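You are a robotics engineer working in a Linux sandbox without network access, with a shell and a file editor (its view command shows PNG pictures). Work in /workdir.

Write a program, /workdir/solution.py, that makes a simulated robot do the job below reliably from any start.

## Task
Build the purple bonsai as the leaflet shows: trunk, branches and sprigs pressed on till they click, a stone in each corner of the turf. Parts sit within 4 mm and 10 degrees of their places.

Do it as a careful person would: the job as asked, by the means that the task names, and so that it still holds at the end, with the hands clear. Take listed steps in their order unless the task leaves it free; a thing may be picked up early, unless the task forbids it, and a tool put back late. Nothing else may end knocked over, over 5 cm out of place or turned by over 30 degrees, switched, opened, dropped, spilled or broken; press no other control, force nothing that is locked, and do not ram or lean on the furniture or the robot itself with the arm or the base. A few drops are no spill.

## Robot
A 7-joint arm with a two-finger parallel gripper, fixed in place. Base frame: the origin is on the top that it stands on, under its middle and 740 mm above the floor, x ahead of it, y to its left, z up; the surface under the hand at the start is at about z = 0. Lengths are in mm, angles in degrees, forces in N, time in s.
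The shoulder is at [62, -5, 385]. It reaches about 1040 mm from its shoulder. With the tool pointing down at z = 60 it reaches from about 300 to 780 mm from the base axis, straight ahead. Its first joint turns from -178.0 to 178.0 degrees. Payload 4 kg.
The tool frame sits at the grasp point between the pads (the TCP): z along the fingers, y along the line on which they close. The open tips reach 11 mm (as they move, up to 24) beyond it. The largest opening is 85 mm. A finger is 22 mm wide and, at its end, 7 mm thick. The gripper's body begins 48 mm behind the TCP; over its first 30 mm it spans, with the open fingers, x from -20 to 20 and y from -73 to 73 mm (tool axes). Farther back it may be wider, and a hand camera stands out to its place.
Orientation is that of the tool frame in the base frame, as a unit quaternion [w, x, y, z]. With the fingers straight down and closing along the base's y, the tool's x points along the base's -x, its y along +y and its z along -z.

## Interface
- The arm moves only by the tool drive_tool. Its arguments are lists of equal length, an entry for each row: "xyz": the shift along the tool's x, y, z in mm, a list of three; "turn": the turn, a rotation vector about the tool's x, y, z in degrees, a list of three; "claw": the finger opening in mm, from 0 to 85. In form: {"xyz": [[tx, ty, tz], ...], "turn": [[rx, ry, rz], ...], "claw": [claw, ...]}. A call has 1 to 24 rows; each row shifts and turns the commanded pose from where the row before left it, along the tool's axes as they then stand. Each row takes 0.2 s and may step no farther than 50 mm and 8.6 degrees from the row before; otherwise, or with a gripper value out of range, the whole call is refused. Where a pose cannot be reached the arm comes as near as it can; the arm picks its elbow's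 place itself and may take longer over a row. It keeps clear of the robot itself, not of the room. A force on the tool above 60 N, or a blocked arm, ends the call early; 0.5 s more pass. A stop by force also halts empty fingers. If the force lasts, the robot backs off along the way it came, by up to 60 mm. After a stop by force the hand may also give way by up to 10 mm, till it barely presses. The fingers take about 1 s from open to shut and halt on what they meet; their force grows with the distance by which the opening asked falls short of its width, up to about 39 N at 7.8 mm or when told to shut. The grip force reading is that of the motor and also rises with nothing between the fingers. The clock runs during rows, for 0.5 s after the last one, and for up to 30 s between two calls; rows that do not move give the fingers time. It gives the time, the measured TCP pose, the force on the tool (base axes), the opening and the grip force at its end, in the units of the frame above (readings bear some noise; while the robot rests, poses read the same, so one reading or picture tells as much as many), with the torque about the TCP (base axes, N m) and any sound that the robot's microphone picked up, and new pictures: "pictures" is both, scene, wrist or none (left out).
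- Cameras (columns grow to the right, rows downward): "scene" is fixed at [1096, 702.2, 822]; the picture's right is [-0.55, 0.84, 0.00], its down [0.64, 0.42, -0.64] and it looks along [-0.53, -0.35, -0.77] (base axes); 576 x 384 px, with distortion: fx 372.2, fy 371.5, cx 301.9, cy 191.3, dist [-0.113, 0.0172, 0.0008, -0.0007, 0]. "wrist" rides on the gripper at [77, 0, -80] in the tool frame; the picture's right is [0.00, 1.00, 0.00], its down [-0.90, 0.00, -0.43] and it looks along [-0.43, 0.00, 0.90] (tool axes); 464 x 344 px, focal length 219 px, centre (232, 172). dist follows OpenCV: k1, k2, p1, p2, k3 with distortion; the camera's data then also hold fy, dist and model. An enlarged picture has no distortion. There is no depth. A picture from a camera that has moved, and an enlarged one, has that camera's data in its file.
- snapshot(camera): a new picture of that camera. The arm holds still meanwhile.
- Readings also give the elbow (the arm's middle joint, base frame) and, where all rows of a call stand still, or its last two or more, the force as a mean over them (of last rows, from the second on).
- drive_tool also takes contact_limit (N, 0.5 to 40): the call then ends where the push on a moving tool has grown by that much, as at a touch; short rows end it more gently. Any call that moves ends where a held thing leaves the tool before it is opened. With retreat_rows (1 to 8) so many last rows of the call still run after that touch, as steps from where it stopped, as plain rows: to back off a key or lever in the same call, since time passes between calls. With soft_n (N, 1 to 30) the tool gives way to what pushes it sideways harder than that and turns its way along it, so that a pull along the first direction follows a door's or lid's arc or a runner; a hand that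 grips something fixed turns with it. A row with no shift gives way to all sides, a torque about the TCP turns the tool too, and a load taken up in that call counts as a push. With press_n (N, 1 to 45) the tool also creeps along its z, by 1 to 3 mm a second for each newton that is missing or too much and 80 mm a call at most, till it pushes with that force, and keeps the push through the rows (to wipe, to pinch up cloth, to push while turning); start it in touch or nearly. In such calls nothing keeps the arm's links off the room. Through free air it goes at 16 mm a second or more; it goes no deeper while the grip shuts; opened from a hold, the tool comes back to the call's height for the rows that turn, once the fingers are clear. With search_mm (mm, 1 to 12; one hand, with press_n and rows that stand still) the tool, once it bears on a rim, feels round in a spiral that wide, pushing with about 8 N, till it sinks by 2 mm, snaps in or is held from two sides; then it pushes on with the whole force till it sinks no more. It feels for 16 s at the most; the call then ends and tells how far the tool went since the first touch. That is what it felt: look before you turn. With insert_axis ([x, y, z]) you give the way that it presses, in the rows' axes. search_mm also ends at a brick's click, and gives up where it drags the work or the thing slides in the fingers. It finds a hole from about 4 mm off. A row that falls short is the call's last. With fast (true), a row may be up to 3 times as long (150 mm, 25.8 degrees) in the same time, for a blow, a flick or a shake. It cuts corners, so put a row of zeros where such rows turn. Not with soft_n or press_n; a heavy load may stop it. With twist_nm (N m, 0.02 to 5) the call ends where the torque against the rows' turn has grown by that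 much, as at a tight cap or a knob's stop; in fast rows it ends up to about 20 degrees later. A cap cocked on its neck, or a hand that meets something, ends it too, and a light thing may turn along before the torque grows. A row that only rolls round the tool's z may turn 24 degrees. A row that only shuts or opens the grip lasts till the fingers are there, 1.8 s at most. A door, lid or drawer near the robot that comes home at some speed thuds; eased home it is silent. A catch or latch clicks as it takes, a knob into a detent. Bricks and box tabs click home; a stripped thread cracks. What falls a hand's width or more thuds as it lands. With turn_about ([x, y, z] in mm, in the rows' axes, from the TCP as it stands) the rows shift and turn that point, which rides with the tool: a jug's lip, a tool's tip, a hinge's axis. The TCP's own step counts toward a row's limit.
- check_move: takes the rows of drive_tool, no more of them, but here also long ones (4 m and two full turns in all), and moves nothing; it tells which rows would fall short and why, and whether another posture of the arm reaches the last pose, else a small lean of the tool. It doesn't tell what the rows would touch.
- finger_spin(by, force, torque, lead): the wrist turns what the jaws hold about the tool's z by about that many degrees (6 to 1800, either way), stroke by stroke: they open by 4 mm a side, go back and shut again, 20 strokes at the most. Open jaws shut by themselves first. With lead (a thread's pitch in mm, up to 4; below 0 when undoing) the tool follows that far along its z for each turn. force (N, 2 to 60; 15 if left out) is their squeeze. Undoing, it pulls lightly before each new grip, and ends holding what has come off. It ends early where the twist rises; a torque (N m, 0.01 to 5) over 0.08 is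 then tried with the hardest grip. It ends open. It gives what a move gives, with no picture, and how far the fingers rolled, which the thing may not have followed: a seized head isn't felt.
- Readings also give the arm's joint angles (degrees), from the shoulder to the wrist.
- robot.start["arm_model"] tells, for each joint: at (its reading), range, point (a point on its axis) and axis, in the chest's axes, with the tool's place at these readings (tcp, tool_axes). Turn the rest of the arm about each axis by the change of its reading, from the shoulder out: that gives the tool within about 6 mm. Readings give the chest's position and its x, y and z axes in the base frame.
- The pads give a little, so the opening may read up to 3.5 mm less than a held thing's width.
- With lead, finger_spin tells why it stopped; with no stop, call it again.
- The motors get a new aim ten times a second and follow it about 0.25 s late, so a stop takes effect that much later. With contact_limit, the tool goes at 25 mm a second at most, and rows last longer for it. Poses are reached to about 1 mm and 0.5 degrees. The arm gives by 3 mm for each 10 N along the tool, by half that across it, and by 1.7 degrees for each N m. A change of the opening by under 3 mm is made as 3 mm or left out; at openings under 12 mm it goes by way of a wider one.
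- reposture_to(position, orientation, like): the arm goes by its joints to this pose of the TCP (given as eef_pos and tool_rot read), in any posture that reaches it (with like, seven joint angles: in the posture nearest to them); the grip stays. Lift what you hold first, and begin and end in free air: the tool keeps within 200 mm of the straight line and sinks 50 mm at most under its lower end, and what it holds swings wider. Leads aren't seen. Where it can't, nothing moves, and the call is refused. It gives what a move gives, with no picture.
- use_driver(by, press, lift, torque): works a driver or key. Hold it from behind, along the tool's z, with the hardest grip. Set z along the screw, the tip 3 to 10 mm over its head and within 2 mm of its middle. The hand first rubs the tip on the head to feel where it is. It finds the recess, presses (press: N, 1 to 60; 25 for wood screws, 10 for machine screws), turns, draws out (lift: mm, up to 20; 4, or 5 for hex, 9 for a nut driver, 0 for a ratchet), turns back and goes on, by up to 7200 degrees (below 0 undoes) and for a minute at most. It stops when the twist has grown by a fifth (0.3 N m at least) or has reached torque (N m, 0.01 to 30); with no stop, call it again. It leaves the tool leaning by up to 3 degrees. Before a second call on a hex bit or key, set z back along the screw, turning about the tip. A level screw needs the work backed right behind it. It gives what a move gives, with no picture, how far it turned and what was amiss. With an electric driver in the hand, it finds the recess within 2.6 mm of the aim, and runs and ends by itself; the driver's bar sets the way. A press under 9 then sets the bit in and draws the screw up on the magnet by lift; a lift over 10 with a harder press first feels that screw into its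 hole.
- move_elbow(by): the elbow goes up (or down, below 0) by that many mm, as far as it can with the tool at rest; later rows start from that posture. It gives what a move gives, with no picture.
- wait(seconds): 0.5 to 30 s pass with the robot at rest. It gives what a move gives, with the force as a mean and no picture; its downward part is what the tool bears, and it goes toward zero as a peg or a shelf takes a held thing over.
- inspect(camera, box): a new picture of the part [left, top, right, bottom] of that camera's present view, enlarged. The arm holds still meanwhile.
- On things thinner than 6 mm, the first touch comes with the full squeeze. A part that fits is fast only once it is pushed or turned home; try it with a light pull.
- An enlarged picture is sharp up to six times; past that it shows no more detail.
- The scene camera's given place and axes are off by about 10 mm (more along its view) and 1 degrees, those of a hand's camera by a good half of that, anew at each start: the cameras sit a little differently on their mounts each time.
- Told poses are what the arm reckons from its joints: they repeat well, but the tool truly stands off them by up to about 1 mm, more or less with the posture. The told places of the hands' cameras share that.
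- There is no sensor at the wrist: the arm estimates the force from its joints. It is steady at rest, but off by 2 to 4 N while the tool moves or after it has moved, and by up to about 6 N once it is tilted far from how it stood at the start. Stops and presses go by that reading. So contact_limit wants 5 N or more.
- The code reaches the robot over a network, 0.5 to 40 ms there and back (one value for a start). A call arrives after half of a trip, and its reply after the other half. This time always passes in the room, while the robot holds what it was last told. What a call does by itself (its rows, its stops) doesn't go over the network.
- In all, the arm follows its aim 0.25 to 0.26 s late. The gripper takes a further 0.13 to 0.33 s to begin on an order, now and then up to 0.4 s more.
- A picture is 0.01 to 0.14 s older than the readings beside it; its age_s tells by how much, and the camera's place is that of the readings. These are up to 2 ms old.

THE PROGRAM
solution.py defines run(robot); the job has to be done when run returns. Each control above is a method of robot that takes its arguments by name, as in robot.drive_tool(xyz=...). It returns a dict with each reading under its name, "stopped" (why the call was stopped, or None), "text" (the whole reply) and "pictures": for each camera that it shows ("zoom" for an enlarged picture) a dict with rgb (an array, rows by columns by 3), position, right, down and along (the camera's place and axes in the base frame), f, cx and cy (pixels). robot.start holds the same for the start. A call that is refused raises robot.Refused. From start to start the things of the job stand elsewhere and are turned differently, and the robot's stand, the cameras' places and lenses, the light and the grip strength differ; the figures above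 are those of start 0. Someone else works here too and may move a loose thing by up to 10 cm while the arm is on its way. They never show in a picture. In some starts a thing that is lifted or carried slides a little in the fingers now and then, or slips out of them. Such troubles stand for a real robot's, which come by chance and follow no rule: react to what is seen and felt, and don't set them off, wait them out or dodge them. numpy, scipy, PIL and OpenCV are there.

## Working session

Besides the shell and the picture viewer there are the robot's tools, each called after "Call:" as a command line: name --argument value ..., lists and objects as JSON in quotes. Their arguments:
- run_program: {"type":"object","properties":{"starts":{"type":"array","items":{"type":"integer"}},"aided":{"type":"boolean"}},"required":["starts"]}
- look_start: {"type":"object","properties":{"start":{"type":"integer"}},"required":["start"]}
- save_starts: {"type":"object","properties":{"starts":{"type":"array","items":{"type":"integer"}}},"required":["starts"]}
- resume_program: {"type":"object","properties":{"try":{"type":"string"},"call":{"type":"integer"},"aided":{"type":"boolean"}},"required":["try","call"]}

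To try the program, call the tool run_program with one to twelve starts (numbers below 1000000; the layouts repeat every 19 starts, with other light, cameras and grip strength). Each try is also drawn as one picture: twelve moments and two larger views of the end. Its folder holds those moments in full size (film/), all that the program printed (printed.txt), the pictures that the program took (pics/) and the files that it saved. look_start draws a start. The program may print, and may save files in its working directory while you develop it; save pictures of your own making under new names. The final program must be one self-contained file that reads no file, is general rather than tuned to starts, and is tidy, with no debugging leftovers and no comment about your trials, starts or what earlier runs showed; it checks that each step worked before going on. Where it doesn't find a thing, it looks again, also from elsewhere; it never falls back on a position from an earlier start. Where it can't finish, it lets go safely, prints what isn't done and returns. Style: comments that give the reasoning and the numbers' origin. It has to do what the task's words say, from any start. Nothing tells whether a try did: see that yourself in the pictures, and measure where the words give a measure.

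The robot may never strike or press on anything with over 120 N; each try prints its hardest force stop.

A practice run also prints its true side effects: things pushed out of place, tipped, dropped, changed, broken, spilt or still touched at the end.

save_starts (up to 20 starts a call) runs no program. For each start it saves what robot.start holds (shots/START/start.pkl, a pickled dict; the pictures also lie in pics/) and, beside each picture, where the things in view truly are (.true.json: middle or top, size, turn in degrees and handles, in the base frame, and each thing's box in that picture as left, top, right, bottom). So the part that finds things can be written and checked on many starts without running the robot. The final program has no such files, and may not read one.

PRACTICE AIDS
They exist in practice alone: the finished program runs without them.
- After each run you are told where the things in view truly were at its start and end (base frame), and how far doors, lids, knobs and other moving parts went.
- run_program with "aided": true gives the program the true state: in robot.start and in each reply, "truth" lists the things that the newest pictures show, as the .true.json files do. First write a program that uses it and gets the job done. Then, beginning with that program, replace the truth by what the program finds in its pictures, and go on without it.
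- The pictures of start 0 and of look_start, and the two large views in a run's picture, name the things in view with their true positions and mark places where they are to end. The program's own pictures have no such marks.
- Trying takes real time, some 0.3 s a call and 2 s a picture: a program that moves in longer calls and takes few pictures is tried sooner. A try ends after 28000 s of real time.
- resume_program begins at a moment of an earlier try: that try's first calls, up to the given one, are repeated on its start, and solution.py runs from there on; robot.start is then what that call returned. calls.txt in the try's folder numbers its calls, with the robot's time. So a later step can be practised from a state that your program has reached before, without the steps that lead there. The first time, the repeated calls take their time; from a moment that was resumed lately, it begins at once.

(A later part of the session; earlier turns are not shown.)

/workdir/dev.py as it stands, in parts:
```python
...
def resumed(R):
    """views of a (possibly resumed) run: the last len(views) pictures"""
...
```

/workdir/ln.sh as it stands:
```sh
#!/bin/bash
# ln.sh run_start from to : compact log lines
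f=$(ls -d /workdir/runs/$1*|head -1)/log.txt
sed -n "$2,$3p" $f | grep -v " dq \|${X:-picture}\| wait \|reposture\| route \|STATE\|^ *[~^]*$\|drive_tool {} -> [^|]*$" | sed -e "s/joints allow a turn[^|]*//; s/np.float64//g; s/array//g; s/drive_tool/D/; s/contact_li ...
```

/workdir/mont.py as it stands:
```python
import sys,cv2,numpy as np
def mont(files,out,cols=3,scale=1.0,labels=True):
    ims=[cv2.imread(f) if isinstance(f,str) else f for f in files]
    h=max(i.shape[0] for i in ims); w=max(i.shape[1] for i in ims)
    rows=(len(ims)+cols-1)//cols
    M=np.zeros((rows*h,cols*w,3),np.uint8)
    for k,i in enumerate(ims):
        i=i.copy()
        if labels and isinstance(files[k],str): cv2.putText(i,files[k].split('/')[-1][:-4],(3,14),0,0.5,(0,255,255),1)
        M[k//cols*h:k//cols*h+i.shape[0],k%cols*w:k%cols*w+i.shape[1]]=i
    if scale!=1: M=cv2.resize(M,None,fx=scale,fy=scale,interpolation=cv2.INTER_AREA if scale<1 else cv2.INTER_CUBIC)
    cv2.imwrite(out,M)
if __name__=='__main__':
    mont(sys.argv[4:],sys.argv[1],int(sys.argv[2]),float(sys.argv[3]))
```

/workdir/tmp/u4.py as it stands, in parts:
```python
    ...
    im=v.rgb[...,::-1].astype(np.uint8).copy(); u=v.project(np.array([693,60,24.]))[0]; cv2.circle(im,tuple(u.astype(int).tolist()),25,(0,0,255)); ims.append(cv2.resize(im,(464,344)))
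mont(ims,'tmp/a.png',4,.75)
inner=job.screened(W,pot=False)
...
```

```bash
cd /workdir; X=zzzz W=260 ./ln.sh 023_start1 1775 1976
```

```text
1037 TROUBLE the planter has been moved
1037 bring [30.5 30.5 30.6 30.6]
1042 D {'cl': 5} -> t1460 [482.1, 413.2, 86.0] F[2.4, 4.0, 0.0] w32.7 | stopped in row 6
1043 laid down at [-0.2 -0.2 25.5] [495.6 400.2 2. ] [-0. 0. 1.]
1048 picture 176 near f219
1051 picture 177 near f219
1056 picture 178 near f219
1057 picture 179 scene f1427
1057 picture 180 scene f592
1061 picture 181 far f219
1067 picture 182 far f219
1069 picture 183 far f219
1070 picture 184 scene f1427
1071 picture 185 scene f813
1072 follow planter [(([526.3, 233.9, -0.9]), (0.21949760765550239)), (([529.8, 222.8, 0.1]), (0.5936157151626765))]
1073 leaflet match 0.8745173745173745 [-0.2 5. 0. ]
1074 sprig board [219.9 282.2] score 0.78
1076 branch board [835.8 255.1] score 1.52
1086 stock [('sprig', 208, 102, 21, 90), ('sprig', 357, 426, 21, 90), ('sprig', 53, 399, 21, 90), ('sprig', 316, 113, 33, 180), ('sprig', 363, 258, 21, 90), ('sprig', 270, 240, 35, 90), ('sprig', 195, 256, 35, 90), ('sprig', 168, 396, 35, 90), ('sprig', 238, 4
1086 ranks [ 2. 2.1 2.1 60. 2. 2.3 2. 5.1 2. 1.1]
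1096 picture 186 locate f426
1098 picture 187 locate f426
1099 stock [('sprig', 495, 397, 27, 0)] 11
1099 located match 0.00 1
1099 truth [494.0, 402.0, 30.0] 45.0 0 err [ 0.2 -5.2 0. ] az -20 tilt 0
1102 picture 188 locate f426
1102 stock [('sprig', 492, 403, 28, 0)] 11
1102 located match 1.00 18
1102 truth [494.0, 402.0, 30.0] 45.0 0 err [-1.6 0.8 0.1] az -20 tilt 0
1103 pick 232 seat 528 both 232 best 1.0
1104 grip 313 cost 1.0 width 42.0 z in part [ 0.5 0.1 -0.9] at [-4.1 -1.1 50.3] z [ 0.5 -0. -0.9]
1105 picture 189 before f677
1105 sharpened 0.1 0.0 match 0.91 44
1105 truth [494.0, 402.0, 30.0] 45.0 0 err [-1.5 0.8 0.1] az -20 tilt 0
1107 D {'cl': 7} -> t1536 [488.2, 403.0, 50.2] F[2.9, 4.6, 1.5] w56.2 
1112 D {'cl': 25} -> t1541 [488.2, 403.3, 90.4] F[1.4, 3.0, 0.1] w32.7 
1114 picture 190 held f452
1114 in hand tries 1 score 0.99
1114 in hand [-0.3 0.5 0.7] [ -7.9 -0.8 -13. ] match 1.00 32
1114 truth [495.0, 402.0, 69.0] 45.0 0 err [-2.3 1. -0.6] az -5 tilt 1
1114 bring [0.5 0.5 0.6 0.6]
1120 picture 191 held f454
1120 in hand tries 1 score 0.99
1120 in hand [-0.4 0. 0.6] [ 0.2 -0.7 -0.2] match 1.00 31
1120 truth [532.0, 106.0, 283.0] -15.0 1 err [ 0.1 1.5 -1.2] az -65 tilt 1
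1120 picture 192 planter f219
1120 planter moved [-1.2 1.4 -0.1] 0.1 match 0.54 374
1122 picture 193 lineup f816
1122 line up: held [-0.7 -0.1 1.2] [ 0. -1.4 -0.3] match 0.98 54 target [-0.2 2.8 -0. ] match 0.51 102
1122 truth [531.0, 107.0, 262.0] -15.0 1 err [-0.2 1.5 -1.3] az -65 tilt 2
1126 D {'cl': 6} -> t1552 [529.4, 116.3, 273.2] F[3.1, -0.1, 0.3] w32.7 | stopped in row 6
1126 touch at [0.5 0.4 9. ]
1133 D {'press_n': 9, , 'search_mm': 4} -> t1558 [528.5, 121.0, 261.1] F[1.0, 2.1, 3.4] w32.7 | the tool went since the first touch: [-0.8, 5.1, -12.0] | stopped in row 4: it sank and bears again, or is held from two sides; 
1133 searched to [-0.4 5.1 -3.1]
1135 D {'press_n': 8, } -> t1559 [528.7, 120.9, 260.9] F[0.1, 1.5, 8.2] w32.7 
1135 pressed 8 to [-0.2 5. -3.3]
1136 D {'press_n': 12, } -> t1561 [528.9, 120.9, 260.9] F[-0.8, 1.2, 11.9] w32.7 
1136 pressed 12 to [-0. 5. -3.3]
1138 D {'press_n': 16, } -> t1562 [529.3, 121.2, 260.9] F[-2.3, 0.8, 17.4] w32.7 
1138 pressed 16 to [ 0.4 5.3 -3.3]
1139 D {'press_n': 21, } -> t1563 [529.5, 121.3, 260.9] F[-3.3, 0.4, 20.9] w32.7 
1139 pressed 21 to [ 0.6 5.4 -3.3]
1141 D {'press_n': 27, } -> t1564 [529.4, 121.5, 260.8] F[-3.5, 0.3, 27.7] w32.7 
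1141 pressed 27 to [ 0.5 5.6 -3.4]
1143 D {'press_n': 35, } -> t1566 [527.2, 121.9, 252.4] F[-5.5, 1.9, 23.3] w31.9 
1143 pressed 35 to [ -1.7 6. -11.8]
1144 rested at [ -2.8 6.6 -14.5] [-5.5 3.6 17.1]
1146 eased at [ -2.7 7.9 -14. ] [-2.2 4.9 10.3]
1147 eased at [ -2.4 8.8 -13.4] [-1.9 6.9 6.4]
1148 eased at [ -1.6 9.4 -12.4] [0.2 6. 5.2]
1150 eased at [ -0.1 9.2 -10.6] [3. 6.4 4.2]
1151 eased at [ -0.1 9.2 -10.5] [3.1 6.4 4.1]
1152 eased at [ 1. 9.5 -9.2] [6.5 6. 2.5]
1157 grip 314 cost 0.4 width 42.0 z in part [ 0.4 0.2 -0.9] at [-3.7 -2.1 50.3] z [ 0.2 -0.5 -0.9]
1159 picture 194 before f677
1159 TROUBLE the sprig has been moved
1159 ranks [20.8 20.6 20.7 60. 20.8 20.8 20.6 21.1 20.6 20.4]
1161 picture 195 locate f424
1166 picture 196 locate f427
1166 stock [] 11
1170 picture 197 locate f426
1170 stock [] 11
1173 picture 198 search f354
1178 picture 199 search f354
1181 picture 200 search f355
1182 stock [('stone', 489, 120, 10, 0)] 10
1182 TROUBLE the sprig is not where it was
```

```bash
cd /workdir; cat dev.py; ls runs/023_start1 | head -50; ls runs/023_start1/pics | sed -n 1,6p
```

```text
# offline helpers
import sys,os,glob,pickle,json,time
src=''.join(open(f).read() for f in sorted(glob.glob('/workdir/src/*.py')))
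exec(compile(src,'src','exec'),globals())
from mont import mont
np.set_printoptions(precision=2,suppress=True,linewidth=170)
def logview(p,mount=None,bias=0):
    if p['cam']=='scene': return View(p,Body(Shape([]),np.eye(4)))
    tool=shifted(told_camera(p)@inv(NOMINAL_MOUNT),-np.asarray(bias))
    return View(p,hand_body(p['grip']),tool,NOMINAL_MOUNT if mount is None else mount)
def draw(view,bodies,k=1,gamma=0.7,fitted=True):
    keep=view.pose,view.tool
    if fitted and hasattr(view,'fitted'):
        if view.tool is not None: view.tool=view.fitted@inv(view.pose)@view.tool
        view.pose=view.fitted
    im=(255*(view.rgb[...,::-1]/255)**gamma).astype(np.uint8)
    im=cv2.resize(im,None,fx=k,fy=k,interpolation=cv2.INTER_CUBIC)
    o=outline(view,bodies,3)
    if o is not None:
        for u in view.project(o['point'])[0]:
            u=(u+.5)*k-.5; im[int(round(u[1])),int(round(u[0]))]=(255,255,0)
            if k>1: im[int(round(u[1])),int(round(u[0]))-1]=(255,255,0)
    view.pose,view.tool=keep
    return im
def six(M,N=None): 
    N=NOMINAL_MOUNT if N is None else N
    return np.r_[M[:3,3]-N[:3,3],rotvec(M[:3,:3]@N[:3,:3].T)]
def baviews(R,tags):
    ba=pickle.load(open('/workdir/tmp/ba.pkl','rb'))[R]
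    L=[p for p in pickle.load(open(f'/workdir/runs/{R}/log.pkl','rb')) if p['cam']=='wrist']
    V=[]
    for p,C in zip(L,ba['cams']):
        if p['tag'] in tags: V.append(View(p,hand_body(p['grip']),C@inv(ba['mount']),ba['mount']))
    return V
def shapefit(make,theta,sigma,sets,reaches,extra=None,hand=hand_body,view_play=ARM_PLAY,verbose=True):
    """sets: list of (body,views[,others]); joint GN over theta, body poses, view jitter + dilation"""
    theta=np.array(theta,float); t0=theta.copy(); nt=len(theta); sigma=np.broadcast_to(sigma,theta.shape)
    allv=[v for s in sets for v in s[1]]; cam0={id(v):(v.pose,v.tool) for v in allv}; jit={id(v):np.zeros(7) for v in allv}
    for reach in reaches:
        shape=make(theta); alts=[make(theta+0.05*np.eye(nt)[k]) for k in range(nt)]
        N=nt+6*len(sets)+7*len(allv); H=np.zeros((N,N)); g=np.zeros(N)
        H[range(nt),range(nt)]=sigma**-2.; g[:nt]=(t0-theta)/sigma**2
        if extra:
            e0=extra(theta); E=np.array([(extra(theta+0.05*np.eye(nt)[k])-e0)/0.05 for k in range(nt)]).T; H[:nt,:nt]+=E.T@E; g[:nt]-=E.T@e0
        c=nt+6*len(sets); errs=[]
        for si,s in enumerate(sets):
            b=s[0]; b.shape=shape; sl=slice(nt+6*si,nt+6*si+6); H[sl,sl]+=np.diag(b.play**-2.)
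            for v in s[1]:
                pl=np.r_[view_play,0.4]; H[c:c+7,c:c+7]+=np.diag(pl**-2.); g[c:c+7]-=jit[id(v)]/pl**2
                o=measure_outline(v,[b]+(list(s[2]) if len(s)>2 else []),reach)
                if o is not None:
                    o={k:x[o['body']==0] for k,x in o.items()}; T=b.placed(v); eye=apply(inv(T),v.pose[:3,3]); n=len(o['offset'])
                    def pts(sh):
                        P=[p[1] for p in sh.pieces(eye)]; st=np.cumsum([0]+[len(p) for p in P])[o['piece']]; P=np.vstack(P)
                        return P[st+o['corners'][:,0]]*(1-o['share'][:,None])+P[st+o['corners'][:,1]]*o['share'][:,None]
                    if n:
                        p0=pts(shape); pull=o['pull']@T[:3,:3]; J=np.zeros((n,N))
                        for k in range(nt): J[:,k]=np.sum((pts(alts[k])-p0)*pull,1)/0.05
                        J[:,sl]=twist_rows(o,slice(None),T[:3,3],v.tool[:3,:3] if b.held else np.eye(3))
                        if not b.held: J[:,c:c+6]=-twist_rows(o,slice(None),v.pose[:3,3])
                        J[:,c+6]=1; e=o['offset']-jit[id(v)][6]; wd=np.maximum(.3*reach*o['scale'],.5); w=o['clear']/(1+(e/wd)**2)**2/np.maximum(wd,1)**2
                        H+=J.T@(J*w[:,None]); g+=J.T@(w*e); errs+=list((e/o['scale'])[o['clear']>.5])
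                c+=7
        d=np.linalg.solve(H,g); theta+=d[:nt]; c=nt+6*len(sets)
        for si,s in enumerate(sets):
            s[0].pose=nudged(s[0].pose,d[nt+6*si:nt+6*si+6])
            for v in s[1]:
                jit[id(v)]+=d[c:c+7]; c+=7; C,Tl=cam0[id(v)]; v.pose=nudged(C,jit[id(v)])
                if Tl is not None: v.tool=v.pose@inv(C)@Tl
    if verbose: print('median err mm',np.median(np.abs(errs)),len(errs),'dil',np.mean([j[6] for j in jit.values()]),'jit',np.std([j[:6] for j in jit.values()],0))
    for s in sets: s[0].shape=make(theta)
    return theta,np.sqrt(np.diag(np.linalg.inv(H)))[:nt]
def rect(v,T,xr,yr,res,grid=10,gamma=1):
    X,Y=np.meshgrid(np.arange(*xr,res),np.arange(yr[1],yr[0],-res)); P=np.stack([X,Y,0*X],-1)@T[:3,:3].T+T[:3,3]
    im=(255*(sample(v.rgb,v.project(P)[0],0)[...,::-1]/255)**gamma).astype(np.uint8).copy()
    if grid:
        for x in np.arange(np.ceil(xr[0]/grid)*grid,xr[1],grid): u=int((x-xr[0])/res); im[::2,u]=(255,255,0); cv2.putText(im,'%d'%x,(u,10),0,.33,(0,0,255))
        for y in np.arange(np.floor(yr[1]/grid)*grid,yr[0],-grid): u=int((yr[1]-y)/res); im[u,::2]=(255,255,0); cv2.putText(im,'%d'%y,(0,u),0,.33,(0,0,255))
    return im
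def tri(views,pix):
    A=np.zeros((3,3)); b=np.zeros(3)
    for v,u in zip(views,pix):
        r=v.rays(np.array(u,float)); P=np.eye(3)-np.outer(r,r); A+=P; b+=P@v.pose[:3,3]
    X=np.linalg.solve(A,b); return X,[round(float(norm(v.project(X)[0]-u)),1) for v,u in zip(views,pix)]
def lines(im,view,pts,col=(0,255,255),closed=True,k=1):
    uv,z=view.project(np.array(pts,float))
    if (z>5).all(): cv2.polylines(im,[np.round(((uv+.5)*k-.5)*16).astype(np.int32)],closed,col,1,cv2.LINE_AA,4)

class FakeRobot:
    def __init__(s,start): s.start=start
def start_arm(n): return Arm(FakeRobot(pickle.load(open(f'/workdir/shots/{n}/start.pkl','rb'))))
KIN=start_arm(0).kin
def truth(n):
    T={}
    for f in glob.glob(f'/workdir/shots/*/pics/*.true.json'):
        if int(f.split('/')[3])%19==n%19:
            for t in json.load(open(f))['things']: T[(t['name'],tuple(t['centre']))]=t
    return list(T.values())
def runviews(R,mount=None,only=None):
    R=glob.glob(f'/workdir/runs/{R}*')[0] if not R.startswith('/') else R
    M=pickle.load(open(R+'/views.pkl','rb')); F=sorted([f for f in glob.glob(R+'/pics/*.png') if int(os.path.basename(f).split('_')[0])>0],key=lambda f:int(os.path.basename(f).split('_')[0])); V=[]
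    for k,(m,f) in enumerate(zip(M,F)):
        if only is not None and k+1 not in only: V.append(None); continue
        p=dict(m,rgb=cv2.imread(f)[...,::-1])
        if m['tool'] is None: v=View(p,robot_body(KIN,m['q'],m['opening'])); v.pose=m['pose']
        else: v=View(p,hand_body(m['opening']),m['tool'],inv(m['tool'])@m['pose'] if mount is None else mount)
        v.tag=m['tag']; v.number=k+1; v.meta=m; V.append(v)
    return V
SURV={0:'010_start0',3:'010_start3',6:'010_start6',9:'009_start9',10:'010_start10',12:'010_start12',16:'010_start16',18:'010_start18'}
def survey(n,R=None):
    R='/workdir/runs/'+(R or SURV[n]); B=pickle.load(open(R+'/bench.pkl','rb'))
    return B,runviews(R,B['mount'])
def resumed(R):
    """views of a (possibly resumed) run: the last len(views) pictures"""
    R=glob.glob(f'/workdir/runs/{R}*')[0]; M=pickle.load(open(R+'/views.pkl','rb'))
    F=sorted([f for f in glob.glob(R+'/pics/*.png') if int(os.path.basename(f).split('_')[0])>0],key=lambda f:int(os.path.basename(f).split('_')[0]))
    class L(dict):
        def __missing__(s,k):
            m=M[k-1]
            for f in F[max(k-1+len(F)-len(M)-3,0):]:
                rgb=cv2.imread(f)[...,::-1]
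                if int(rgb.sum())==m['sum']: break
            else: raise KeyError(k)
            p=dict(m,rgb=rgb)
            if m['tool'] is None: v=View(p,robot_body(KIN,m['q'],m['opening'])); v.pose=m['pose']
            else: v=View(p,hand_body(m['opening']),m['tool'],inv(m['tool'])@m['pose'])
            v.tag=m['tag']; v.number=k; v.meta=m; v.file=f; s[k]=v; return v
    V=L(); V.tags=[m['tag'] for m in M]; return V
exec(open('/workdir/exp/state.py').read(),globals())
def loadjob(R,name):
    R=glob.glob(f'/workdir/runs/{R}*')[0]; S=pickle.load(open(f'{R}/{name}.pkl','rb')); steps=leaflet_steps()
    return load(FakeRobot(S.get('reading',S['start'])),f'{R}/{name}.pkl',steps),steps
def show(im,k=2):
    m=(im==(255,255,0)).all(-1); im[cv2.dilate(m.astype(np.uint8),np.ones((k,k)))>0]=(255,255,0); return im
bench.pkl
calls.txt
done0.pkl
done1.pkl
done10.pkl
done11.pkl
done12.pkl
done13.pkl
done14.pkl
done15.pkl
done16.pkl
done17.pkl
done2.pkl
done3.pkl
done4.pkl
done5.pkl
done6.pkl
done7.pkl
done8.pkl
done9.pkl
film
film.png
held0.pkl
held1.pkl
held10.pkl
held11.pkl
held12.pkl
held13.pkl
held14.pkl
held2.pkl
held3.pkl
held4.pkl
held5.pkl
held6.pkl
held7.pkl
held8.pkl
held9.pkl
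log.txt
pics
printed.txt
solution.py
views.pkl
000_scene.json
000_scene.png
000_wrist.json
000_wrist.png
004_zoom.json
004_zoom.png
```

```bash
cd /workdir; X=picture W=220 ./ln.sh 023_start1 1417 1775 | grep -v "ranks\|located\|truth\|D {} " | cut -c1-200 | head -120
```

```text
 761 ===== forked branch
 772 forked branch [((1.51), (0.59), ([798., 75., 21.]))]
 772 stock [('forke', 798, 75, 21, 43)] 12
 772 pick 0 seat 8 both 0 best inf
 774 detour 4.7 92 575
 778 grip 4 cost 4.7 width 11.0 z in part [ 0.2 -0.1 -1. ] at [21.9 32.3 71.8] z [ 0.4 -0.4 -0.9]
 779 sharpened 1.1 0.5 match 0.67 767
 781 D {'cl': 7} -> t1157 [796.1, 67.4, 71.1] F[3.2, 4.3, 1.8] w22.8 
 786 D {'cl': 25} -> t1161 [796.1, 68.3, 111.0] F[4.1, 2.0, 1.1] w11.0 
 788 in hand tries 1 score 0.76
 788 in hand [-0.1 1.8 -0.4] [-1.3 -0.7 -0.8] match 0.77 152
 788 bring [2. 2. 2. 2.]
 797 D {'cl': 5} -> t1171 [624.4, 398.4, 63.6] F[2.3, -0.2, 1.3] w11.0 
 798 laid down at [-0. -0.1 -1.6] [598.8 446.4 4.2] [-0.1 -0.4 0.9]
 806 forked branch [((1.63), (0.71), ([596., 401., 26.])), ((0.59), (0.12), ([595., 403., 31.])), ((0.66), (0.19), ([591., 414., 45.])), ((0.58), (0.12), ([620., 396., 16.]))]
 806 stock [('forke', 596, 401, 26, 23)] 12
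 806 pick 22 seat 8 both 6 best 1.5
 808 grip 113 cost 1.5 width 21.0 z in part [ 0.3 0. -1. ] at [-4.8 0. 32.8] z [ 0.1 0.1 -1. ]
 809 sharpened 0.3 0.1 match 0.70 697
 811 D {'cl': 7} -> t1193 [596.6, 439.2, 35.3] F[1.0, 1.4, 2.2] w32.7 
 815 D {'cl': 25} -> t1197 [596.6, 438.6, 75.5] F[2.0, -0.2, 1.3] w0.0 | stopped in row 9: the held thing left the tool; 
 816 TROUBLE the forked branch has slipped out of the fingers
 828 forked branch [((1.86), (0.86), ([571., 400., 18.])), ((0.7), (0.19), ([568., 397., 28.])), ((0.7), (0.21), ([567., 391., 27.])), ((0.71), (0.23), ([566., 409., 30.]))]
 828 stock [('sprig', 430, 351, 21, 90), ('forke', 571, 400, 18, 58)] 12
 839 forked branch [((1.56), (0.56), ([572., 399., 18.])), ((0.69), (0.11), ([571., 394., 21.])), ((0.66), (0.11), ([570., 397., 26.])), ((0.72), (0.16), ([567., 419., 31.]))]
 839 stock [('forke', 572, 399, 18, 59)] 12
 839 pick 8 seat 8 both 0 best inf
 840 detour 3.5 86 575
 848 grip 1 cost 3.5 width 21.0 z in part [ 0.5 -0.5 -0.7] at [-12.4 12.4 32.5] z [ 0.4 -0.2 -0.9]
 849 sharpened 0.4 0.4 match 0.71 787
 851 D {'cl': 7} -> t1252 [571.2, 443.0, 38.6] F[1.1, 2.8, 1.0] w32.7 
 856 D {'cl': 25} -> t1256 [571.4, 442.8, 79.4] F[2.6, 0.2, 0.5] w20.5 
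 857 in hand tries 1 score 0.66
 857 in hand [ 2.1 -0.2 -0.7] [0.7 1. 1.9] match 0.69 344
 857 bring [2.7 2.8 2.8 2.8]
 867 D {'cl': 5} -> t1267 [490.6, 413.2, 39.6] F[3.9, 2.0, -0.6] w20.5 | stopped in row 12
 868 laid down at [ 0.8 -0.1 1.3] [489.3 404.5 4.2] [ 0.4 -0.1 0.9]
 876 forked branch [((1.7), (0.66), ([537., 377., 18.])), ((0.78), (0.13), ([530., 377., 27.]))]
 876 stock [('forke', 537, 377, 18, 60)] 12
 876 pick 5 seat 8 both 0 best inf
 877 detour 4.6 91 575
 881 grip 0 cost 4.6 width 24.0 z in part [ 0.4 -0.8 -0.5] at [-9.2 17.6 26.4] z [ 0.1 0.1 -1. ]
 882 sharpened 0.3 0.3 match 0.70 783
 884 D {'cl': 7} -> t1294 [494.3, 381.2, 39.9] F[2.4, 0.1, 1.4] w36.5 
 890 D {'cl': 25} -> t1298 [494.2, 381.9, 79.8] F[1.2, 1.5, 0.9] w21.3 
 891 in hand tries 1 score 0.70
 891 in hand [ 3. -0.9 -0. ] [-0.6 1.4 3.1] match 0.74 359
 891 bring [4.2 4.2 4.4 4.7]
 901 D {'cl': 5} -> t1307 [496.7, 370.9, 34.2] F[1.2, 2.0, 2.1] w21.3 | stopped in row 12
 902 laid down at [0.7 0.7 1.1] [509.2 362.9 4.2] [0.3 0.3 0.9]
 911 forked branch [((1.64), (0.73), ([536., 402., 26.])), ((1.16), (0.29), ([535., 404., 33.])), ((0.73), (0.18), ([537., 406., 34.])), ((0.63), (0.13), ([520., 389., 43.]))]
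 911 stock [('forke', 536, 402, 26, 22)] 12
 911 pick 14 seat 8 both 8 best 2.2
 916 grip 114 cost 2.2 width 21.0 z in part [ 0.2 0.1 -1. ] at [-4.6 -1.2 32.8] z [-0.2 -0. -1. ]
 917 sharpened 0.4 0.1 match 0.72 689
 919 D {'cl': 7} -> t1336 [517.7, 368.8, 35.9] F[1.1, 0.6, 0.4] w32.7 
 923 D {'cl': 25} -> t1341 [517.9, 368.3, 76.1] F[1.9, -0.7, 1.1] w20.9 
 924 in hand tries 1 score 0.67
 924 in hand [0.3 0.2 0.1] [-0.3 -0. -0.6] match 0.68 90
 924 bring [0.9]
 940 in hand tries 1 score 0.65
 940 in hand [0.4 0. 0.1] [-0.4 2.2 -0.6] match 0.66 89
 940 planter moved [-1. 1.3 -0. ] 0.1 match 0.60 893
 943 line up: held [-0.2 0.2 -0. ] [-0.9 0.7 -0.2] match 0.69 95 target [0.2 0.3 0.2] match 0.70 446
 948 D {'cl': 6} -> t1361 [538.2, 199.6, 208.8] F[2.1, 2.2, -0.7] w20.9 | stopped in row 6
 948 touch at [ 0.5 0.1 10.4]
 973 D {'press_n': 9, , 'search_mm': 4} -> t1376 [537.7, 187.5, 200.2] F[13.4, 6.1, 5.9] w20.9 | the tool went since the first touch: [-0.9, -11.5, -0.6]
 973 searched to [ -0. -12. 1.8]
 975 D {'press_n': 8, } -> t1377 [537.7, 187.5, 200.1] F[12.9, 6.3, 7.6] w20.9 
 975 pressed 8 to [ -0. -12. 1.7]
 977 D {'press_n': 12, } -> t1378 [537.7, 187.5, 200.0] F[12.0, 6.2, 10.7] w20.9 
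 977 pressed 12 to [ -0. -12. 1.6]
 979 D {'press_n': 16, } -> t1380 [537.6, 187.5, 199.9] F[10.3, 5.4, 16.3] w20.9 
 979 pressed 16 to [ -0.1 -12. 1.5]
 981 D {'press_n': 21, } -> t1381 [537.6, 187.5, 199.8] F[9.2, 4.9, 19.8] w20.9 
 981 pressed 21 to [ -0.1 -12. 1.4]
 983 D {'press_n': 27, } -> t1382 [537.7, 187.7, 192.1] F[9.0, 3.2, 17.2] w20.9 | heard: snap
 983 pressed 27 to [ -0. -11.8 -6.3]
 984 rested at [ -0. -11.8 -6.3] [ 9.1 3.2 17.2]
 986 eased at [ -0.1 -11.8 -6.3] [11.5 3.2 8.4]
 987 eased at [ -0.1 -11.8 -6.3] [12.2 3.5 6.6]
 988 eased at [ -0.2 -11.8 -6.3] [13.3 4. 2.8]
1000 check [ 1. -0.7 0.1] [ 0.3 0.1 -0.8] match 0.16 0.13 base [ 0.6 -0.4 -0.1]
1000 ===== sprig 1 on the forked branch
1010 stock [('sprig', 431, 350, 21, 90)] 11
1010 pick 29 seat 480 both 19 best 1.6
1016 grip 254 cost 1.6 width 42.0 z in part [-0.6 -0.4 -0.7] at [12.8 7.4 57.7] z [ 0.3 -0.6 -0.7]
1018 sharpened 0.1 0.5 match 0.97 68
1020 D {'cl': 7} -> t1437 [416.7, 375.4, 35.9] F[2.7, 3.0, 1.0] w56.2 
1024 D {'cl': 25} -> t1442 [416.2, 375.7, 75.6] F[3.2, 3.2, 0.7] w32.7 
1026 in hand tries 1 score 0.95
1026 in hand [ 2.6 -0.3 -0.5] [108. 1. 104.] match 0.97 40
1026 bring [0.6 0.7 0.7 0.8]
1037 in hand tries 1 score 0.94
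1037 in hand [-1.2 -0.1 1.6] [-0. -2.4 -0.5] match 0.95 38
1037 planter moved [ 0.3 -0.5 0. ] 0.3 match 0.11 235
1037 TROUBLE the planter has been moved
```

```bash
cd /workdir; for s in 1 2 3; do echo "## $s"; grep -h "=====\|TROUBLE\|touch at\|searched to\|heard\|line up" runs/023_start$s/log.txt | sed -n '/trunk/,$p' | sed -e 's/.*line up: held.*match \(.*\) target/ LU \1 tgt/; s/.*touch at/ T/; s/.*searched to/ S/; s/.*press_n.: \([0-9]*\).*heard: \([a-z]*\).*/ \2@\1/; s/.*heard: \([a-z]*\).*/ \1/; s/.*TROUBLE/ !/; s/.*===== /\n/; s/  */ /g; s/ on the//; s/match //g' | tr '\n' ';' | sed 's/;;/\n/g' | cut -c1-520 | head -14; echo; done
```

```text
## 1
;trunk; LU 0.56 243 tgt [ 0.5 -1. -0.1] 0.59 171; T [ 0. -0.2 0.3]; snap@8
long branch; LU 0.75 322 tgt [-0.7 0.4 -0.2] 0.71 140; snap; T [ 1. -0.1 1.7]
short branch; LU 0.59 85 tgt [-0.2 0. -0.2] 0.70 386; T [-0.2 0.6 11.2]; S [-0.9 0.7 1.2]; snap@16
forked branch; ! the forked branch has slipped out of the fingers; LU 0.69 95 tgt [0.2 0.3 0.2] 0.70 446; T [ 0.5 0.1 10.4]; S [ -0. -12. 1.8]; snap@27
sprig 1 forked branch; ! the planter has been moved; LU 0.98 54 tgt [-0.2 2.8 -0. ] 0.51 102; T [0.5 0.4 9. ]; S [-0.4 5.1 -3.1]; ! the sprig has been moved; ! the sprig is not where it was; ! the planter has been moved; thud; ! the arm was stopped on its way (the held thing left the tool; the commanded pose is now the measured one); ! the planter has been moved
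sprig 2 forked branch; LU 1.00 63 tgt [ 0.1 0.7 -0.3] 0.68 202; T [ 0.7 -0. 8.8]; snap@9; S [ 0.5 -0.4 -0.7]
sprig 3 forked branch; ! the sprig is not to be made out in the fingers; LU 1.00 26 tgt [-0.6 -0.2 -0.2] 0.42 151; T [-0.2 -0.3 11.6]; S [-4.5 1. -0.4]; thud; ! the sprig has been moved; ! the sprig is not where it was; ! the arm was stopped on its way (the held thing left the tool; the commanded pose is now the measured one); LU 0.96 72 tgt [-0.1 -0.6 -0.5] 0.54 331; T [-0.7 0.7 -1.9]; ! the sprig has been moved; ! the sprig is not where it was
sprig 1 trunk; LU 1.00 52 tgt [-0.5 -0.2 -0.8] 0.70 122; T [-0.6 0. 12.5]; snap@9; S [ 1.3 -3.1 0.2]
sprig 1 long branch; LU 0.97 69 tgt [-0.6 0.3 0.3] 0.82 174; T [ 0.2 1.4 -1. ]; thud; thud; ! the sprig has been moved; ! the sprig is not where it was; LU 1.00 69 tgt [-0.4 0.7 0.4] 0.85 176; T [-0. 0.7 -1.1]; thud; ! the sprig has been moved; ! no way to turn the sprig over; LU 1.00 69 tgt [-0.1 0.4 0.4] 0.77 176; T [-0.4 0.6 10.2]; S [ -0.6 7.9 -10.6]; LU 1.00 69 tgt [ 0. -0. 0.3] 0.82 169; T [-0.4 0. -1. ]; ! the sprig has been moved; ! no way to turn the sprig over
sprig 2 long branch; ! the sprig is not where it was; ! the planter has been moved; LU 1.00 62 tgt [-0.2 0.2 0.1] 0.77 489; T [ 0.3 -0.2 1.5]; snap@12
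sprig 3 long branch; LU 0.98 46 tgt [0. 0. 0.] 0.00 0; T [-0. -0.9 9.1]; snap@9; S [-0. -2.2 -2.4]
sprig 1 short branch; LU 1.00 66 tgt [-0.9 0.3 -0.2] 0.52 523; T [ 0.1 -0.5 12.5]; S [0.3 4.3 0.2]; thud; thud; ! the sprig has been moved; ! the sprig is not where it was; LU 1.00 70 tgt [-0.1 -0.7 -0.2] 0.56 483; T [ 0.1 0.5 11.6]; S [-1.6 6.3 -0.7]; thud; ! the sprig has been moved; ! the sprig is not where it was; LU 0.99 69 tgt [-0. -0.4 -0.2] 0.52 472; T [-0.1 -0. 11.1]; S [-3.4 1. -1.3]; thud; ! the sprig has been moved; ! the sprig is not where it was
sprig 2 short branch; LU 1.00 23 tgt [-0.2 -0.4 -0.1] 0.51 384; T [ 0. -0.3 13.3]; S [-1.6 4.9 1.5]; thud; ! the sprig has been moved; ! the sprig is not where it was; LU 0.88 25 tgt [-0.1 -0.3 -0. ] 0.55 331; T [-0.2 0. 14.7]; snap@9; S [ 3.5 -2.4 2.6]
sprig 3 short branch; ! the sprig is not to be made out in the fingers; LU 0.00 0 tgt [0. 0. 0.] 0.00 0; T [-0. -0.3 12. ]; snap@9; S [ 0.7 -4.3 -0.9]

## 2
;trunk; LU 0.51 238 tgt [ 0.6 -1.1 -0.2] 0.58 173; T [0.7 0.6 0.7]; snap@21
long branch; LU 0.70 346 tgt [-0.7 0.3 -0.5] 0.75 146; T [0.1 0.3 1.5]; snap@21
short branch; thud; ! the short branch is not where it was; ! no short branch is to be found; ! no short branch is to be found; ! no short branch is to be found; ! no short branch is to be found; ! no short branch is to be found
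forked branch; ! no forked branch is to be found; ! no forked branch is to be found; ! no forked branch is to be found; ! no forked branch is to be found; ! no forked branch is to be found; ! no forked branch is to be found
sprig 1 trunk; LU 1.00 56 tgt [-1.2 1.1 -0.1] 0.75 91; T [-0.7 1.6 1. ]; thud; ! the sprig has been moved; ! the sprig is not where it was; ! the sprig is not where it was; thud; LU 1.00 56 tgt [-1.6 1.4 -0.1] 0.70 91; T [-1.1 1.4 1. ]; thud; thud; ! the sprig has been moved; ! the sprig is not where it was; thud; ! the arm was stopped on its way (the force tool passed its limit at 75 N (the readings are from after the stop); the commanded pose is now the measured one)
sprig 1 long branch; ! a straight move fell short (None); ! the fingers did not get round the sprig; ! the planter has been moved; ! the planter has been moved; ! the planter has been moved; ! the planter has been moved
sprig 2 long branch; ! the planter has been moved; ! the planter has been moved; ! the planter has been moved; ! the planter has been moved; ! the planter has been moved; ! the planter has been moved
sprig 3 long branch; ! the planter has been moved; ! the planter has been moved; ! the planter has been moved; ! the planter has been moved; ! the planter has been moved; ! the planter has been moved
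stone 1; ! no way to turn the stone over; ! the stone is not where it was; ! no way to turn the stone over; ! no way to turn the stone over; ! no way to turn the stone over; ! no way to turn the stone over
stone 2; ! no way to turn the stone over; ! no way to turn the stone over; ! no way to turn the stone over; ! no way to turn the stone over; ! no way to turn the stone over; ! the stone is not where it was
stone 3; ! the stone is out of reach; ! the stone is out of reach; ! the stone has been moved; ! the stone is not where it was; ! the stone is out of reach; ! the stone is not where it was
stone 4; ! the stone is not where it was; ! no way to turn the stone over; ! no way to turn the stone over; ! the stone is not where it was; ! no way to turn the stone over; ! no way to turn the stone over
short branch; thud; ! the fingers did not get round the short branch; ! the fingers did not get round the short branch; ! the fingers did not get round the short branch; ! the fingers did not get round the short branch; ! the fingers did not get round the short branch; ! the fingers did not get round the short branch
forked branch; ! the forked branch does not come to lie in a useful way; ! the forked branch does not come to lie in a useful way; ! the forked branch does not come to lie in a useful way; ! the forked branch does not come to lie in a useful way; ! the forked branch does not come to lie in a useful way; ! the forked branch does not come to lie in a useful way

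## 3
;trunk; LU 0.61 224 tgt [-0.1 -0.4 -0. ] 0.56 117; T [ 1. -0.5 -0.2]; snap@16
long branch; LU 0.69 306 tgt [-0.3 -0.1 -0.5] 0.74 157; T [ 0.1 -0.2 0.7]; snap@12
short branch; ! the short branch does not come to lie in a useful way; ! the short branch has slipped out of the fingers; LU 0.74 403 tgt [-0.2 0.1 -0.3] 0.87 138; T [0.4 0.4 2.1]; ! the short branch does not click; ! the short branch is not where it was; ! no short branch is to be found; ! no short branch is to be found
forked branch; LU 0.76 359 tgt [-0.5 0.3 -0.4] 0.66 283; T [ 0.6 -0.1 1.2]; snap@27
sprig 1 forked branch; LU 1.00 69 tgt [-0.4 0.2 0.6] 0.60 121; T [ 0.2 0.4 11.6]; snap@9; S [-0.6 2.9 -0.7]
sprig 2 forked branch; LU 1.00 30 tgt [ 0.4 -0.5 0.3] 0.58 268; T [ 0. -0. 12.7]; S [-1.9 -3.9 1. ]; snap@27
sprig 3 forked branch; LU 1.00 37 tgt [ 0.2 -0.5 0.2] 0.61 381; T [0.9 0. 0.8]; snap@12
sprig 1 trunk; LU 1.00 69 tgt [ 0.6 0.6 -0. ] 0.83 237; T [ 0.3 -0.6 12.2]; S [2. 0.3 0. ]; snap@12
sprig 1 long branch; ! the arm was stopped on its way (the force tool passed its limit at 68 N (the readings are from after the stop); the commanded pose is now the measured one); thud; thud; ! the sprig is not where it was; ! the planter has been moved; ! the planter has been moved; ! the planter has been moved; ! the planter has been moved
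sprig 2 long branch; thud; ! the planter has been moved; ! the planter has been moved; ! the planter has been moved; ! the planter has been moved; ! the planter has been moved; ! the planter has been moved
sprig 3 long branch; ! the planter has been moved; ! the planter has been moved; ! the planter has been moved; ! the planter has been moved; ! the planter has been moved; ! the planter has been moved
stone 3; ! no way to turn the stone over; ! no way to turn the stone over; ! no way to turn the stone over; ! no way to turn the stone over; ! no way to turn the stone over; ! no way to turn the stone over
stone 4; ! no way to turn the stone over; ! no way to turn the stone over; ! no way to turn the stone over; ! no way to turn the stone over; ! no way to turn the stone over; ! no way to turn the stone over
short branch; ! no short branch is to be found; ! no short branch is to be found; ! no short branch is to be found; ! no short branch is to be found; ! no short branch is to be found; ! no short branch is to be found
```

```bash
cd /workdir; X=zzzz W=200 ./ln.sh 023_start1 2844 2944 | grep -v "ranks\|located\|D {} \|locate\|stock\|pressed [12]\|D {'press\|D {press" | tail -42; grep -n "lineup" runs/023_start1/log.txt | awk '{print $1,$(NF-2)}' | tr '\n' ' '
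```

```text
1773 ===== sprig 1 on the long branch
1780 truth [271.0, 243.0, 35.0] 149.0 90 err [-0.5 -0.4 -0.2] az 149 tilt 90
1780 pick 14 seat 624 both 14 best 2.1
1784 grip 212 cost 2.1 width 42.0 z in part [ 0.4 -0.7 -0.5] at [-8.2 14.2 52.5] z [-0.2 -0.4 -0.9]
1785 picture 308 before f684
1785 sharpened 0.5 0.1 match 0.93 72
1785 truth [271.0, 243.0, 35.0] 149.0 90 err [-0.9 -0.7 -0.1] az 149 tilt 90
1787 D {'cl': 7} -> t2382 [280.9, 261.8, 50.5] F[2.7, 0.7, 0.7] w55.9 
1792 D {'cl': 25} -> t2388 [280.7, 261.9, 90.9] F[3.3, -0.2, 0.6] w32.7 
1793 picture 309 held f458
1793 in hand tries 1 score 0.98
1793 in hand [-0.1 0.1 1.5] [51.9 -1.9 30.1] match 1.00 45
1793 truth [270.0, 242.0, 74.0] 150.0 90 err [-1.4 -0.7 -0.8] az 7 tilt 88
1793 bring [0.7 5.3 inf inf]
1803 picture 310 held f461
1803 in hand tries 1 score 1.00
1803 in hand [-0.4 0.1 0.8] [-0.2 -1. 0.2] match 1.00 45
1803 truth [678.0, 208.0, 241.0] 26.0 1 err [ 0.7 -0.6 -1.4] az -66 tilt 1
1803 picture 311 planter f219
1803 planter moved [-1. 0.6 -0.2] 0.5 match 0.54 321
1805 picture 312 lineup f755
1805 line up: held [-1.7 -0.2 3. ] [-0.1 -3.8 0. ] match 0.97 69 target [-0.6 0.3 0.3] match 0.82 174
1805 truth [677.0, 210.0, 221.0] 26.0 3 err [ 1. -1.7 -2.3] az -65 tilt 4
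1810 D {'cl': 6} -> t2403 [671.0, 226.8, 224.8] F[0.1, 5.9, 7.6] w32.7 
1810 touch at [ 0.2 1.4 -1. ]
1811 pressed 8 to [ 0.3 1.4 -1. ]
1820 pressed 35 to [ 3.4 1.7 -2.9]
1822 pressed 45 to [ 4.3 2.3 -10.7]
1823 rested at [ 4. 2.6 -11.1] [-0.2 6.4 36.3]
1824 eased at [ 2. 2.3 -10.3] [ 2.5 6.3 25.9]
1825 eased at [ 1.7 2.2 -10.2] [ 5.1 6.9 17.3]
1827 eased at [ 1.8 2.1 -10.1] [ 5.4 6.5 12.3]
1828 eased at [ 1.8 1.9 -10. ] [6.1 6.3 8.8]
1829 eased at [ 1.7 1.8 -9.9] [6.5 6.4 6.5]
1830 eased at [ 1.7 1.9 -9.4] [7.3 6.6 4. ]
1832 eased at [-0.4 1.3 -9.5] [4.7 8.5 2. ]
1836 grip 236 cost 0.5 width 42.0 z in part [ 0.4 -0.7 -0.5] at [-3.7 6.3 47.2] z [ 0.4 -0.8 -0.5]
1836 picture 313 before f650
1836 TROUBLE the sprig has been moved
147: 23 639: 64 708: 73 894: 91 964: 100 1094: 113 1246: 127 1380: 140 1677: 167 1891:1122 193 2313:1453 253 2446:1542 265 2704:1700 291 2831:1760 305 2899:1805 312 3030:1885 326 3207:1980 341 3222:1996 343 3612:2219 384 3794:2317 399 3866:2359 406 4066:2490 424 4197:2562 438 4383:2667 456 4565:2780 474 4703:2889 486 5028:3131 513 5351:3321 542 
```

```bash
cd /workdir; cat > tmp/v1.py <<'E'
from dev import *
V=resumed('023_start1')
ims=[]
for k in (310,312,326,341,343,424):
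    v=V[k]; im=(255*(v.rgb[...,::-1]/255)**0.7).astype(np.uint8); cv2.putText(im,str(k),(5,15),0,.5,(0,255,255)); ims.append(im)
cv2.imwrite('tmp/a.png',np.vstack([np.hstack(ims[:3]),np.hstack(ims[3:])]))
E
python tmp/v1.py
```

```text
(no output)
```

View /workdir/tmp/a.png

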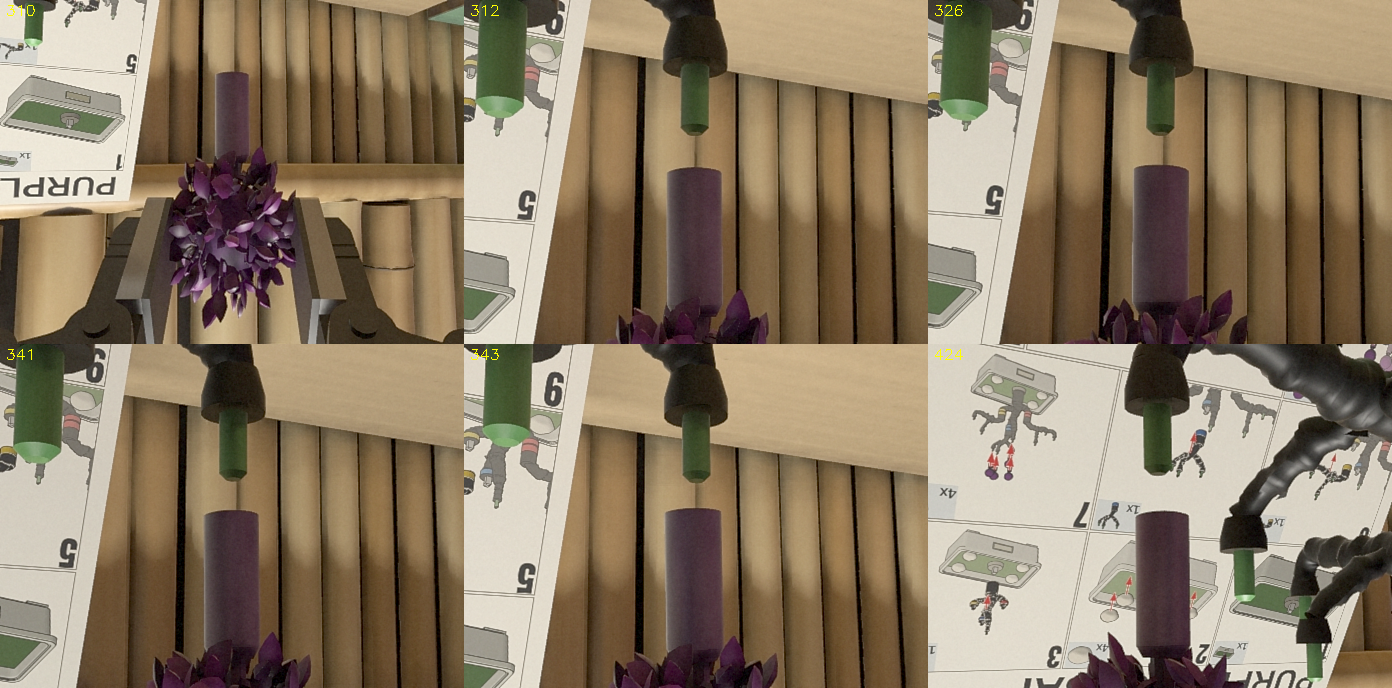

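```bash
cd /workdir; sed -n 2985,3031p runs/023_start3/log.txt | sed -e "s/joints allow a turn[^|]*//; s/drive_tool/D/; s/reposture_to {}/R/; s/'insert_axis': \[[^]]*\]//; s/the commanded pose.*//; s/  */ /g" | grep -v "wait\|picture\|truth" | cut -c1-170
```

```text
1853 touch at [ 0.3 -0.6 12.2]
1862 D {'press_n': 9, , 'search_mm': 4} -> t2469 [567.8, -212.3, 287.0] F[1.1, -1.4, 4.6] w42.0 | the tool went since the first touch: [1.9, 0.9, -12.0] | stopped in row 
1862 searched to [2. 0.3 0. ]
1864 D {'press_n': 8, } -> t2471 [567.7, -212.4, 286.5] F[0.2, -1.4, 7.6] w42.0 
1864 pressed 8 to [ 1.9 0.2 -0.5]
1866 D {'press_n': 12, } -> t2472 [567.4, -212.3, 285.5] F[-0.7, -1.1, 9.6] w42.0 | heard: snap
1866 pressed 12 to [ 1.6 0.3 -1.5]
1868 rested at [ 1.5 0.3 -1.6] [-1.3 -1.2 9.8]
1869 D {} -> t2474 [567.0, -212.4, 285.3] F[-1.6, -1.6, 5.3] w42.0 
1869 eased at [ 1.2 0.2 -1.7] [-1.6 -1.6 5.3]
1870 D {} -> t2475 [567.0, -212.4, 285.3] F[-1.4, -1.6, 4.0] w42.0 
1870 eased at [ 1.2 0.2 -1.7] [-1.4 -1.6 4. ]
1872 D {} -> t2476 [567.0, -212.4, 285.3] F[-1.2, -1.9, 2.0] w42.0 
1872 eased at [ 1.2 0.2 -1.7] [-1.2 -1.9 2. ]
1873 D {} -> t2477 [568.3, -212.0, 285.6] F[-0.4, -1.1, -0.4] w46.9 
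1874 D {} -> t2479 [517.7, -240.6, 324.3] F[0.4, -0.3, 0.1] w46.9 
1874 STATE done11 t 2478.9
1874 ===== sprig 1 on the long branch
1874 ranks [2.8 2.6 2.7 2.8 2.7 2.4]
1875 route 1 miss 0.0 [-58. 43. 0. 112. 144. -54. 130.]
1876 R -> t2483 [349.5, -189.6, 154.4] F[0.5, -2.1, -0.5] w46.9 
1876 dq [ 0. -0. 0. 0. -0. 0. 0.]
1877 route 1 miss 0.0 [-45. 31. 0. 125. 157. -30. -55.]
1879 R -> t2489 [335.7, -181.3, 150.7] F[1.5, -1.6, -1.1] w46.9 
1879 dq [ 1. -0. 2. 0. -1. -0. 1.]
1881 R -> t2494 [329.4, -179.9, 156.4] F[-0.2, 1.1, 0.0] w46.9 
1881 dq [ 3. -0. 4. 0. -4. -1. 4.]
1882 stock [('sprig', 359, -125, 21, 90)] 8
1882 located match 0.88 42
1882 pick 12 seat 720 both 10 best 2.4
1883 D {} -> t2497 [329.3, -179.9, 156.2] F[-0.2, 1.2, -0.1] w56.1 
1883 route 2 miss 0.0 [ -19. 50. -0. 99. 2. 54. -128.]
1885 R -> t2500 [504.6, -414.1, 247.2] F[1.3, -1.0, 1.4] w56.1 
1885 dq [-1. -0. -1. -0. -2. 0. 2.]
1886 R -> t2503 [481.7, -512.9, 318.5] F[1.9, -1.2, -0.4] w56.1 
1886 dq [-0. -0. -0. 0. 0. -0. 0.]
1889 R -> t2506 [419.0, -163.0, 132.5] F[-5.8, 4.1, 4.9] w66.9 stops so far: 1, the hardest at 68 N | stopped: the force on the tool passed its limit at 68 N (the reading
1889 dq [ 1. -8. 5. 6. 0. -9. -0.]
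1889 TROUBLE the arm was stopped on its way (the force on the tool passed its limit at 68 N (the readings are from after the stop); 
```

```bash
cd /workdir; sed -n 1952,2030p runs/023_start2/log.txt | sed -e "s/joints allow a turn[^|]*//; s/drive_tool/D/; s/reposture_to {}/R/; s/'insert_axis': \[[^]]*\]//; s/the commanded pose.*//; s/  */ /g; s/np.float64//g; s/array//g" | grep -v "wait\|picture\| dq" | cut -c1-170
```

```text
1175 ===== short branch
1176 ranks [60]
1176 route 1 miss 0.0 [32. 69. -0. 34. 20. 60. 78.]
1177 R -> t1736 [776.9, 345.0, 178.9] F[-2.0, -2.4, 2.4] w25.5 
1178 route 1 miss 0.0 [ 23. 70. -0. 29. -9. 64. -52.]
1180 R -> t1741 [773.9, 340.0, 171.1] F[-4.1, -3.8, -0.5] w25.5 
1182 R -> t1745 [776.3, 343.6, 178.4] F[-4.1, -2.4, -0.4] w25.5 
1183 short branch [((1.62), (0.67), ([823., 356., 49.])), ((0.65), (0.11), ([815., 358., 56.])), ((0.6), (0.13), ([820., 358., 58.])), ((0.58), (0.11), ([820., 351., 42.]
1183 stock [('short', 823, 356, 49, 1)] 13
1183 located match 0.75 453
1183 truth [822.0, 358.0, 49.0] -168.0 2 err [ 1.6 -1.1 -0.6] az -168 tilt 2
1183 pick 0 seat 16 both 0 best inf
1184 detour 5.2 107 366
1185 D {} -> t1749 [776.3, 343.7, 178.6] F[-2.1, -0.7, 0.8] w22.4 
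1185 route 1 miss 0.0 [ 14. 67. -1. 49. -26. 43. -100.]
1187 R -> t1752 [801.9, 287.2, 142.1] F[-3.9, -1.6, 1.1] w22.4 
1187 grip 0 cost 5.2 width 11.0 z in part [-0.3 -0.3 -0.9] at [47.6 40. 70.1] z [ 0.3 0.4 -0.9]
1188 sharpened 0.4 0.3 match 0.70 712
1188 truth [822.0, 358.0, 49.0] -168.0 2 err [ 1.8 -1.2 -0.5] az -168 tilt 2
1189 D {} -> t1754 [811.5, 300.4, 114.2] F[-6.0, -2.7, 1.6] w22.4 
1190 D {'contact_limit': 7} -> t1757 [822.7, 315.6, 81.7] F[-1.9, -1.0, 2.7] w22.4 
1191 D {} -> t1758 [822.6, 315.9, 82.1] F[0.0, -0.4, 2.8] w11.7 
1195 D {'contact_limit': 25} -> t1761 [822.6, 315.7, 121.4] F[-3.3, -2.8, -5.7] w11.7 
1197 in hand tries 29 score 0.34
1197 in hand [-7.4 -7.3 -4.3] [ 5. -7. 3.] match 0.38 149
1197 truth [824.0, 360.0, 92.0] -170.0 7 err [ 3. -1.6 -0.1] az -172 tilt 10
1197 bring [2.4 2.4 2.4 2.5]
1197 route 2 miss 0.0 [ 8. 71. -0. 49. -7. 91. 34.]
1202 R -> t1767 [827.2, 209.1, 169.8] F[-2.4, -0.8, -4.3] w11.7 
1206 R -> t1770 [813.4, 97.8, 230.9] F[-1.6, -2.5, -4.9] w11.2 
1211 R -> t1773 [581.7, 111.3, 132.4] F[32.1, -5.2, 40.4] w12.0 
1212 D {'contact_limit': 5} -> t1774 [582.6, 112.1, 135.7] F[1.0, -0.8, 2.2] w11.2 | stopped in row 2: the force on the tool changed by as much as was asked; 
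1214 laid down at [26.6 -2.2 76.7] [482.3 117.4 3. ] [ 0.2 -0.2 1. ]
1217 D {} -> t1777 [582.9, 112.3, 135.7] F[-0.4, -0.6, 0.8] w16.9 
1219 D {} -> t1779 [615.6, 106.0, 192.9] F[-1.1, 0.3, 0.3] w16.9 
1219 ranks [2.1]
1219 route 1 miss 0.0 [ 8. 73. 0. 35. -7. 102. -98.]
1222 R -> t1783 [607.9, 108.1, 167.7] F[0.1, -0.3, 0.2] w16.9 
1225 R -> t1787 [597.6, 110.7, 143.0] F[0.4, -3.5, 0.7] w16.9 
1226 route 2 miss 0.0 [ 17. 55. 0. 70. 10. 71. 127.]
1230 R -> t1795 [594.3, 115.0, 182.7] F[0.8, -1.6, -0.6] w16.9 
1234 R -> t1801 [582.9, 117.1, 224.5] F[-0.9, -2.0, 0.3] w16.9 
1235 R -> t1802 [572.6, 105.6, 156.0] F[0.3, -0.5, 2.0] w16.9 
1237 short branch [((0.47), (0.14), ([585., 162., 108.])), ((0.5), (0.15), ([590., 159., 111.])), ((0.41), (0.16), ([595., 164., 106.])), ((0.41), (0.08), ([590., 176., 1
1237 stock [] 12
1237 route 2 miss 0.0 [ 41. 41. 0. 120. 74. 37. 59.]
1239 R -> t1806 [535.7, 68.4, 228.4] F[1.3, -2.5, 1.0] w16.9 
1241 R -> t1808 [501.4, 55.5, 292.3] F[1.5, -1.2, 0.4] w16.9 
1242 R -> t1810 [483.2, 136.2, 150.8] F[-0.9, -1.9, 1.3] w16.9 
```

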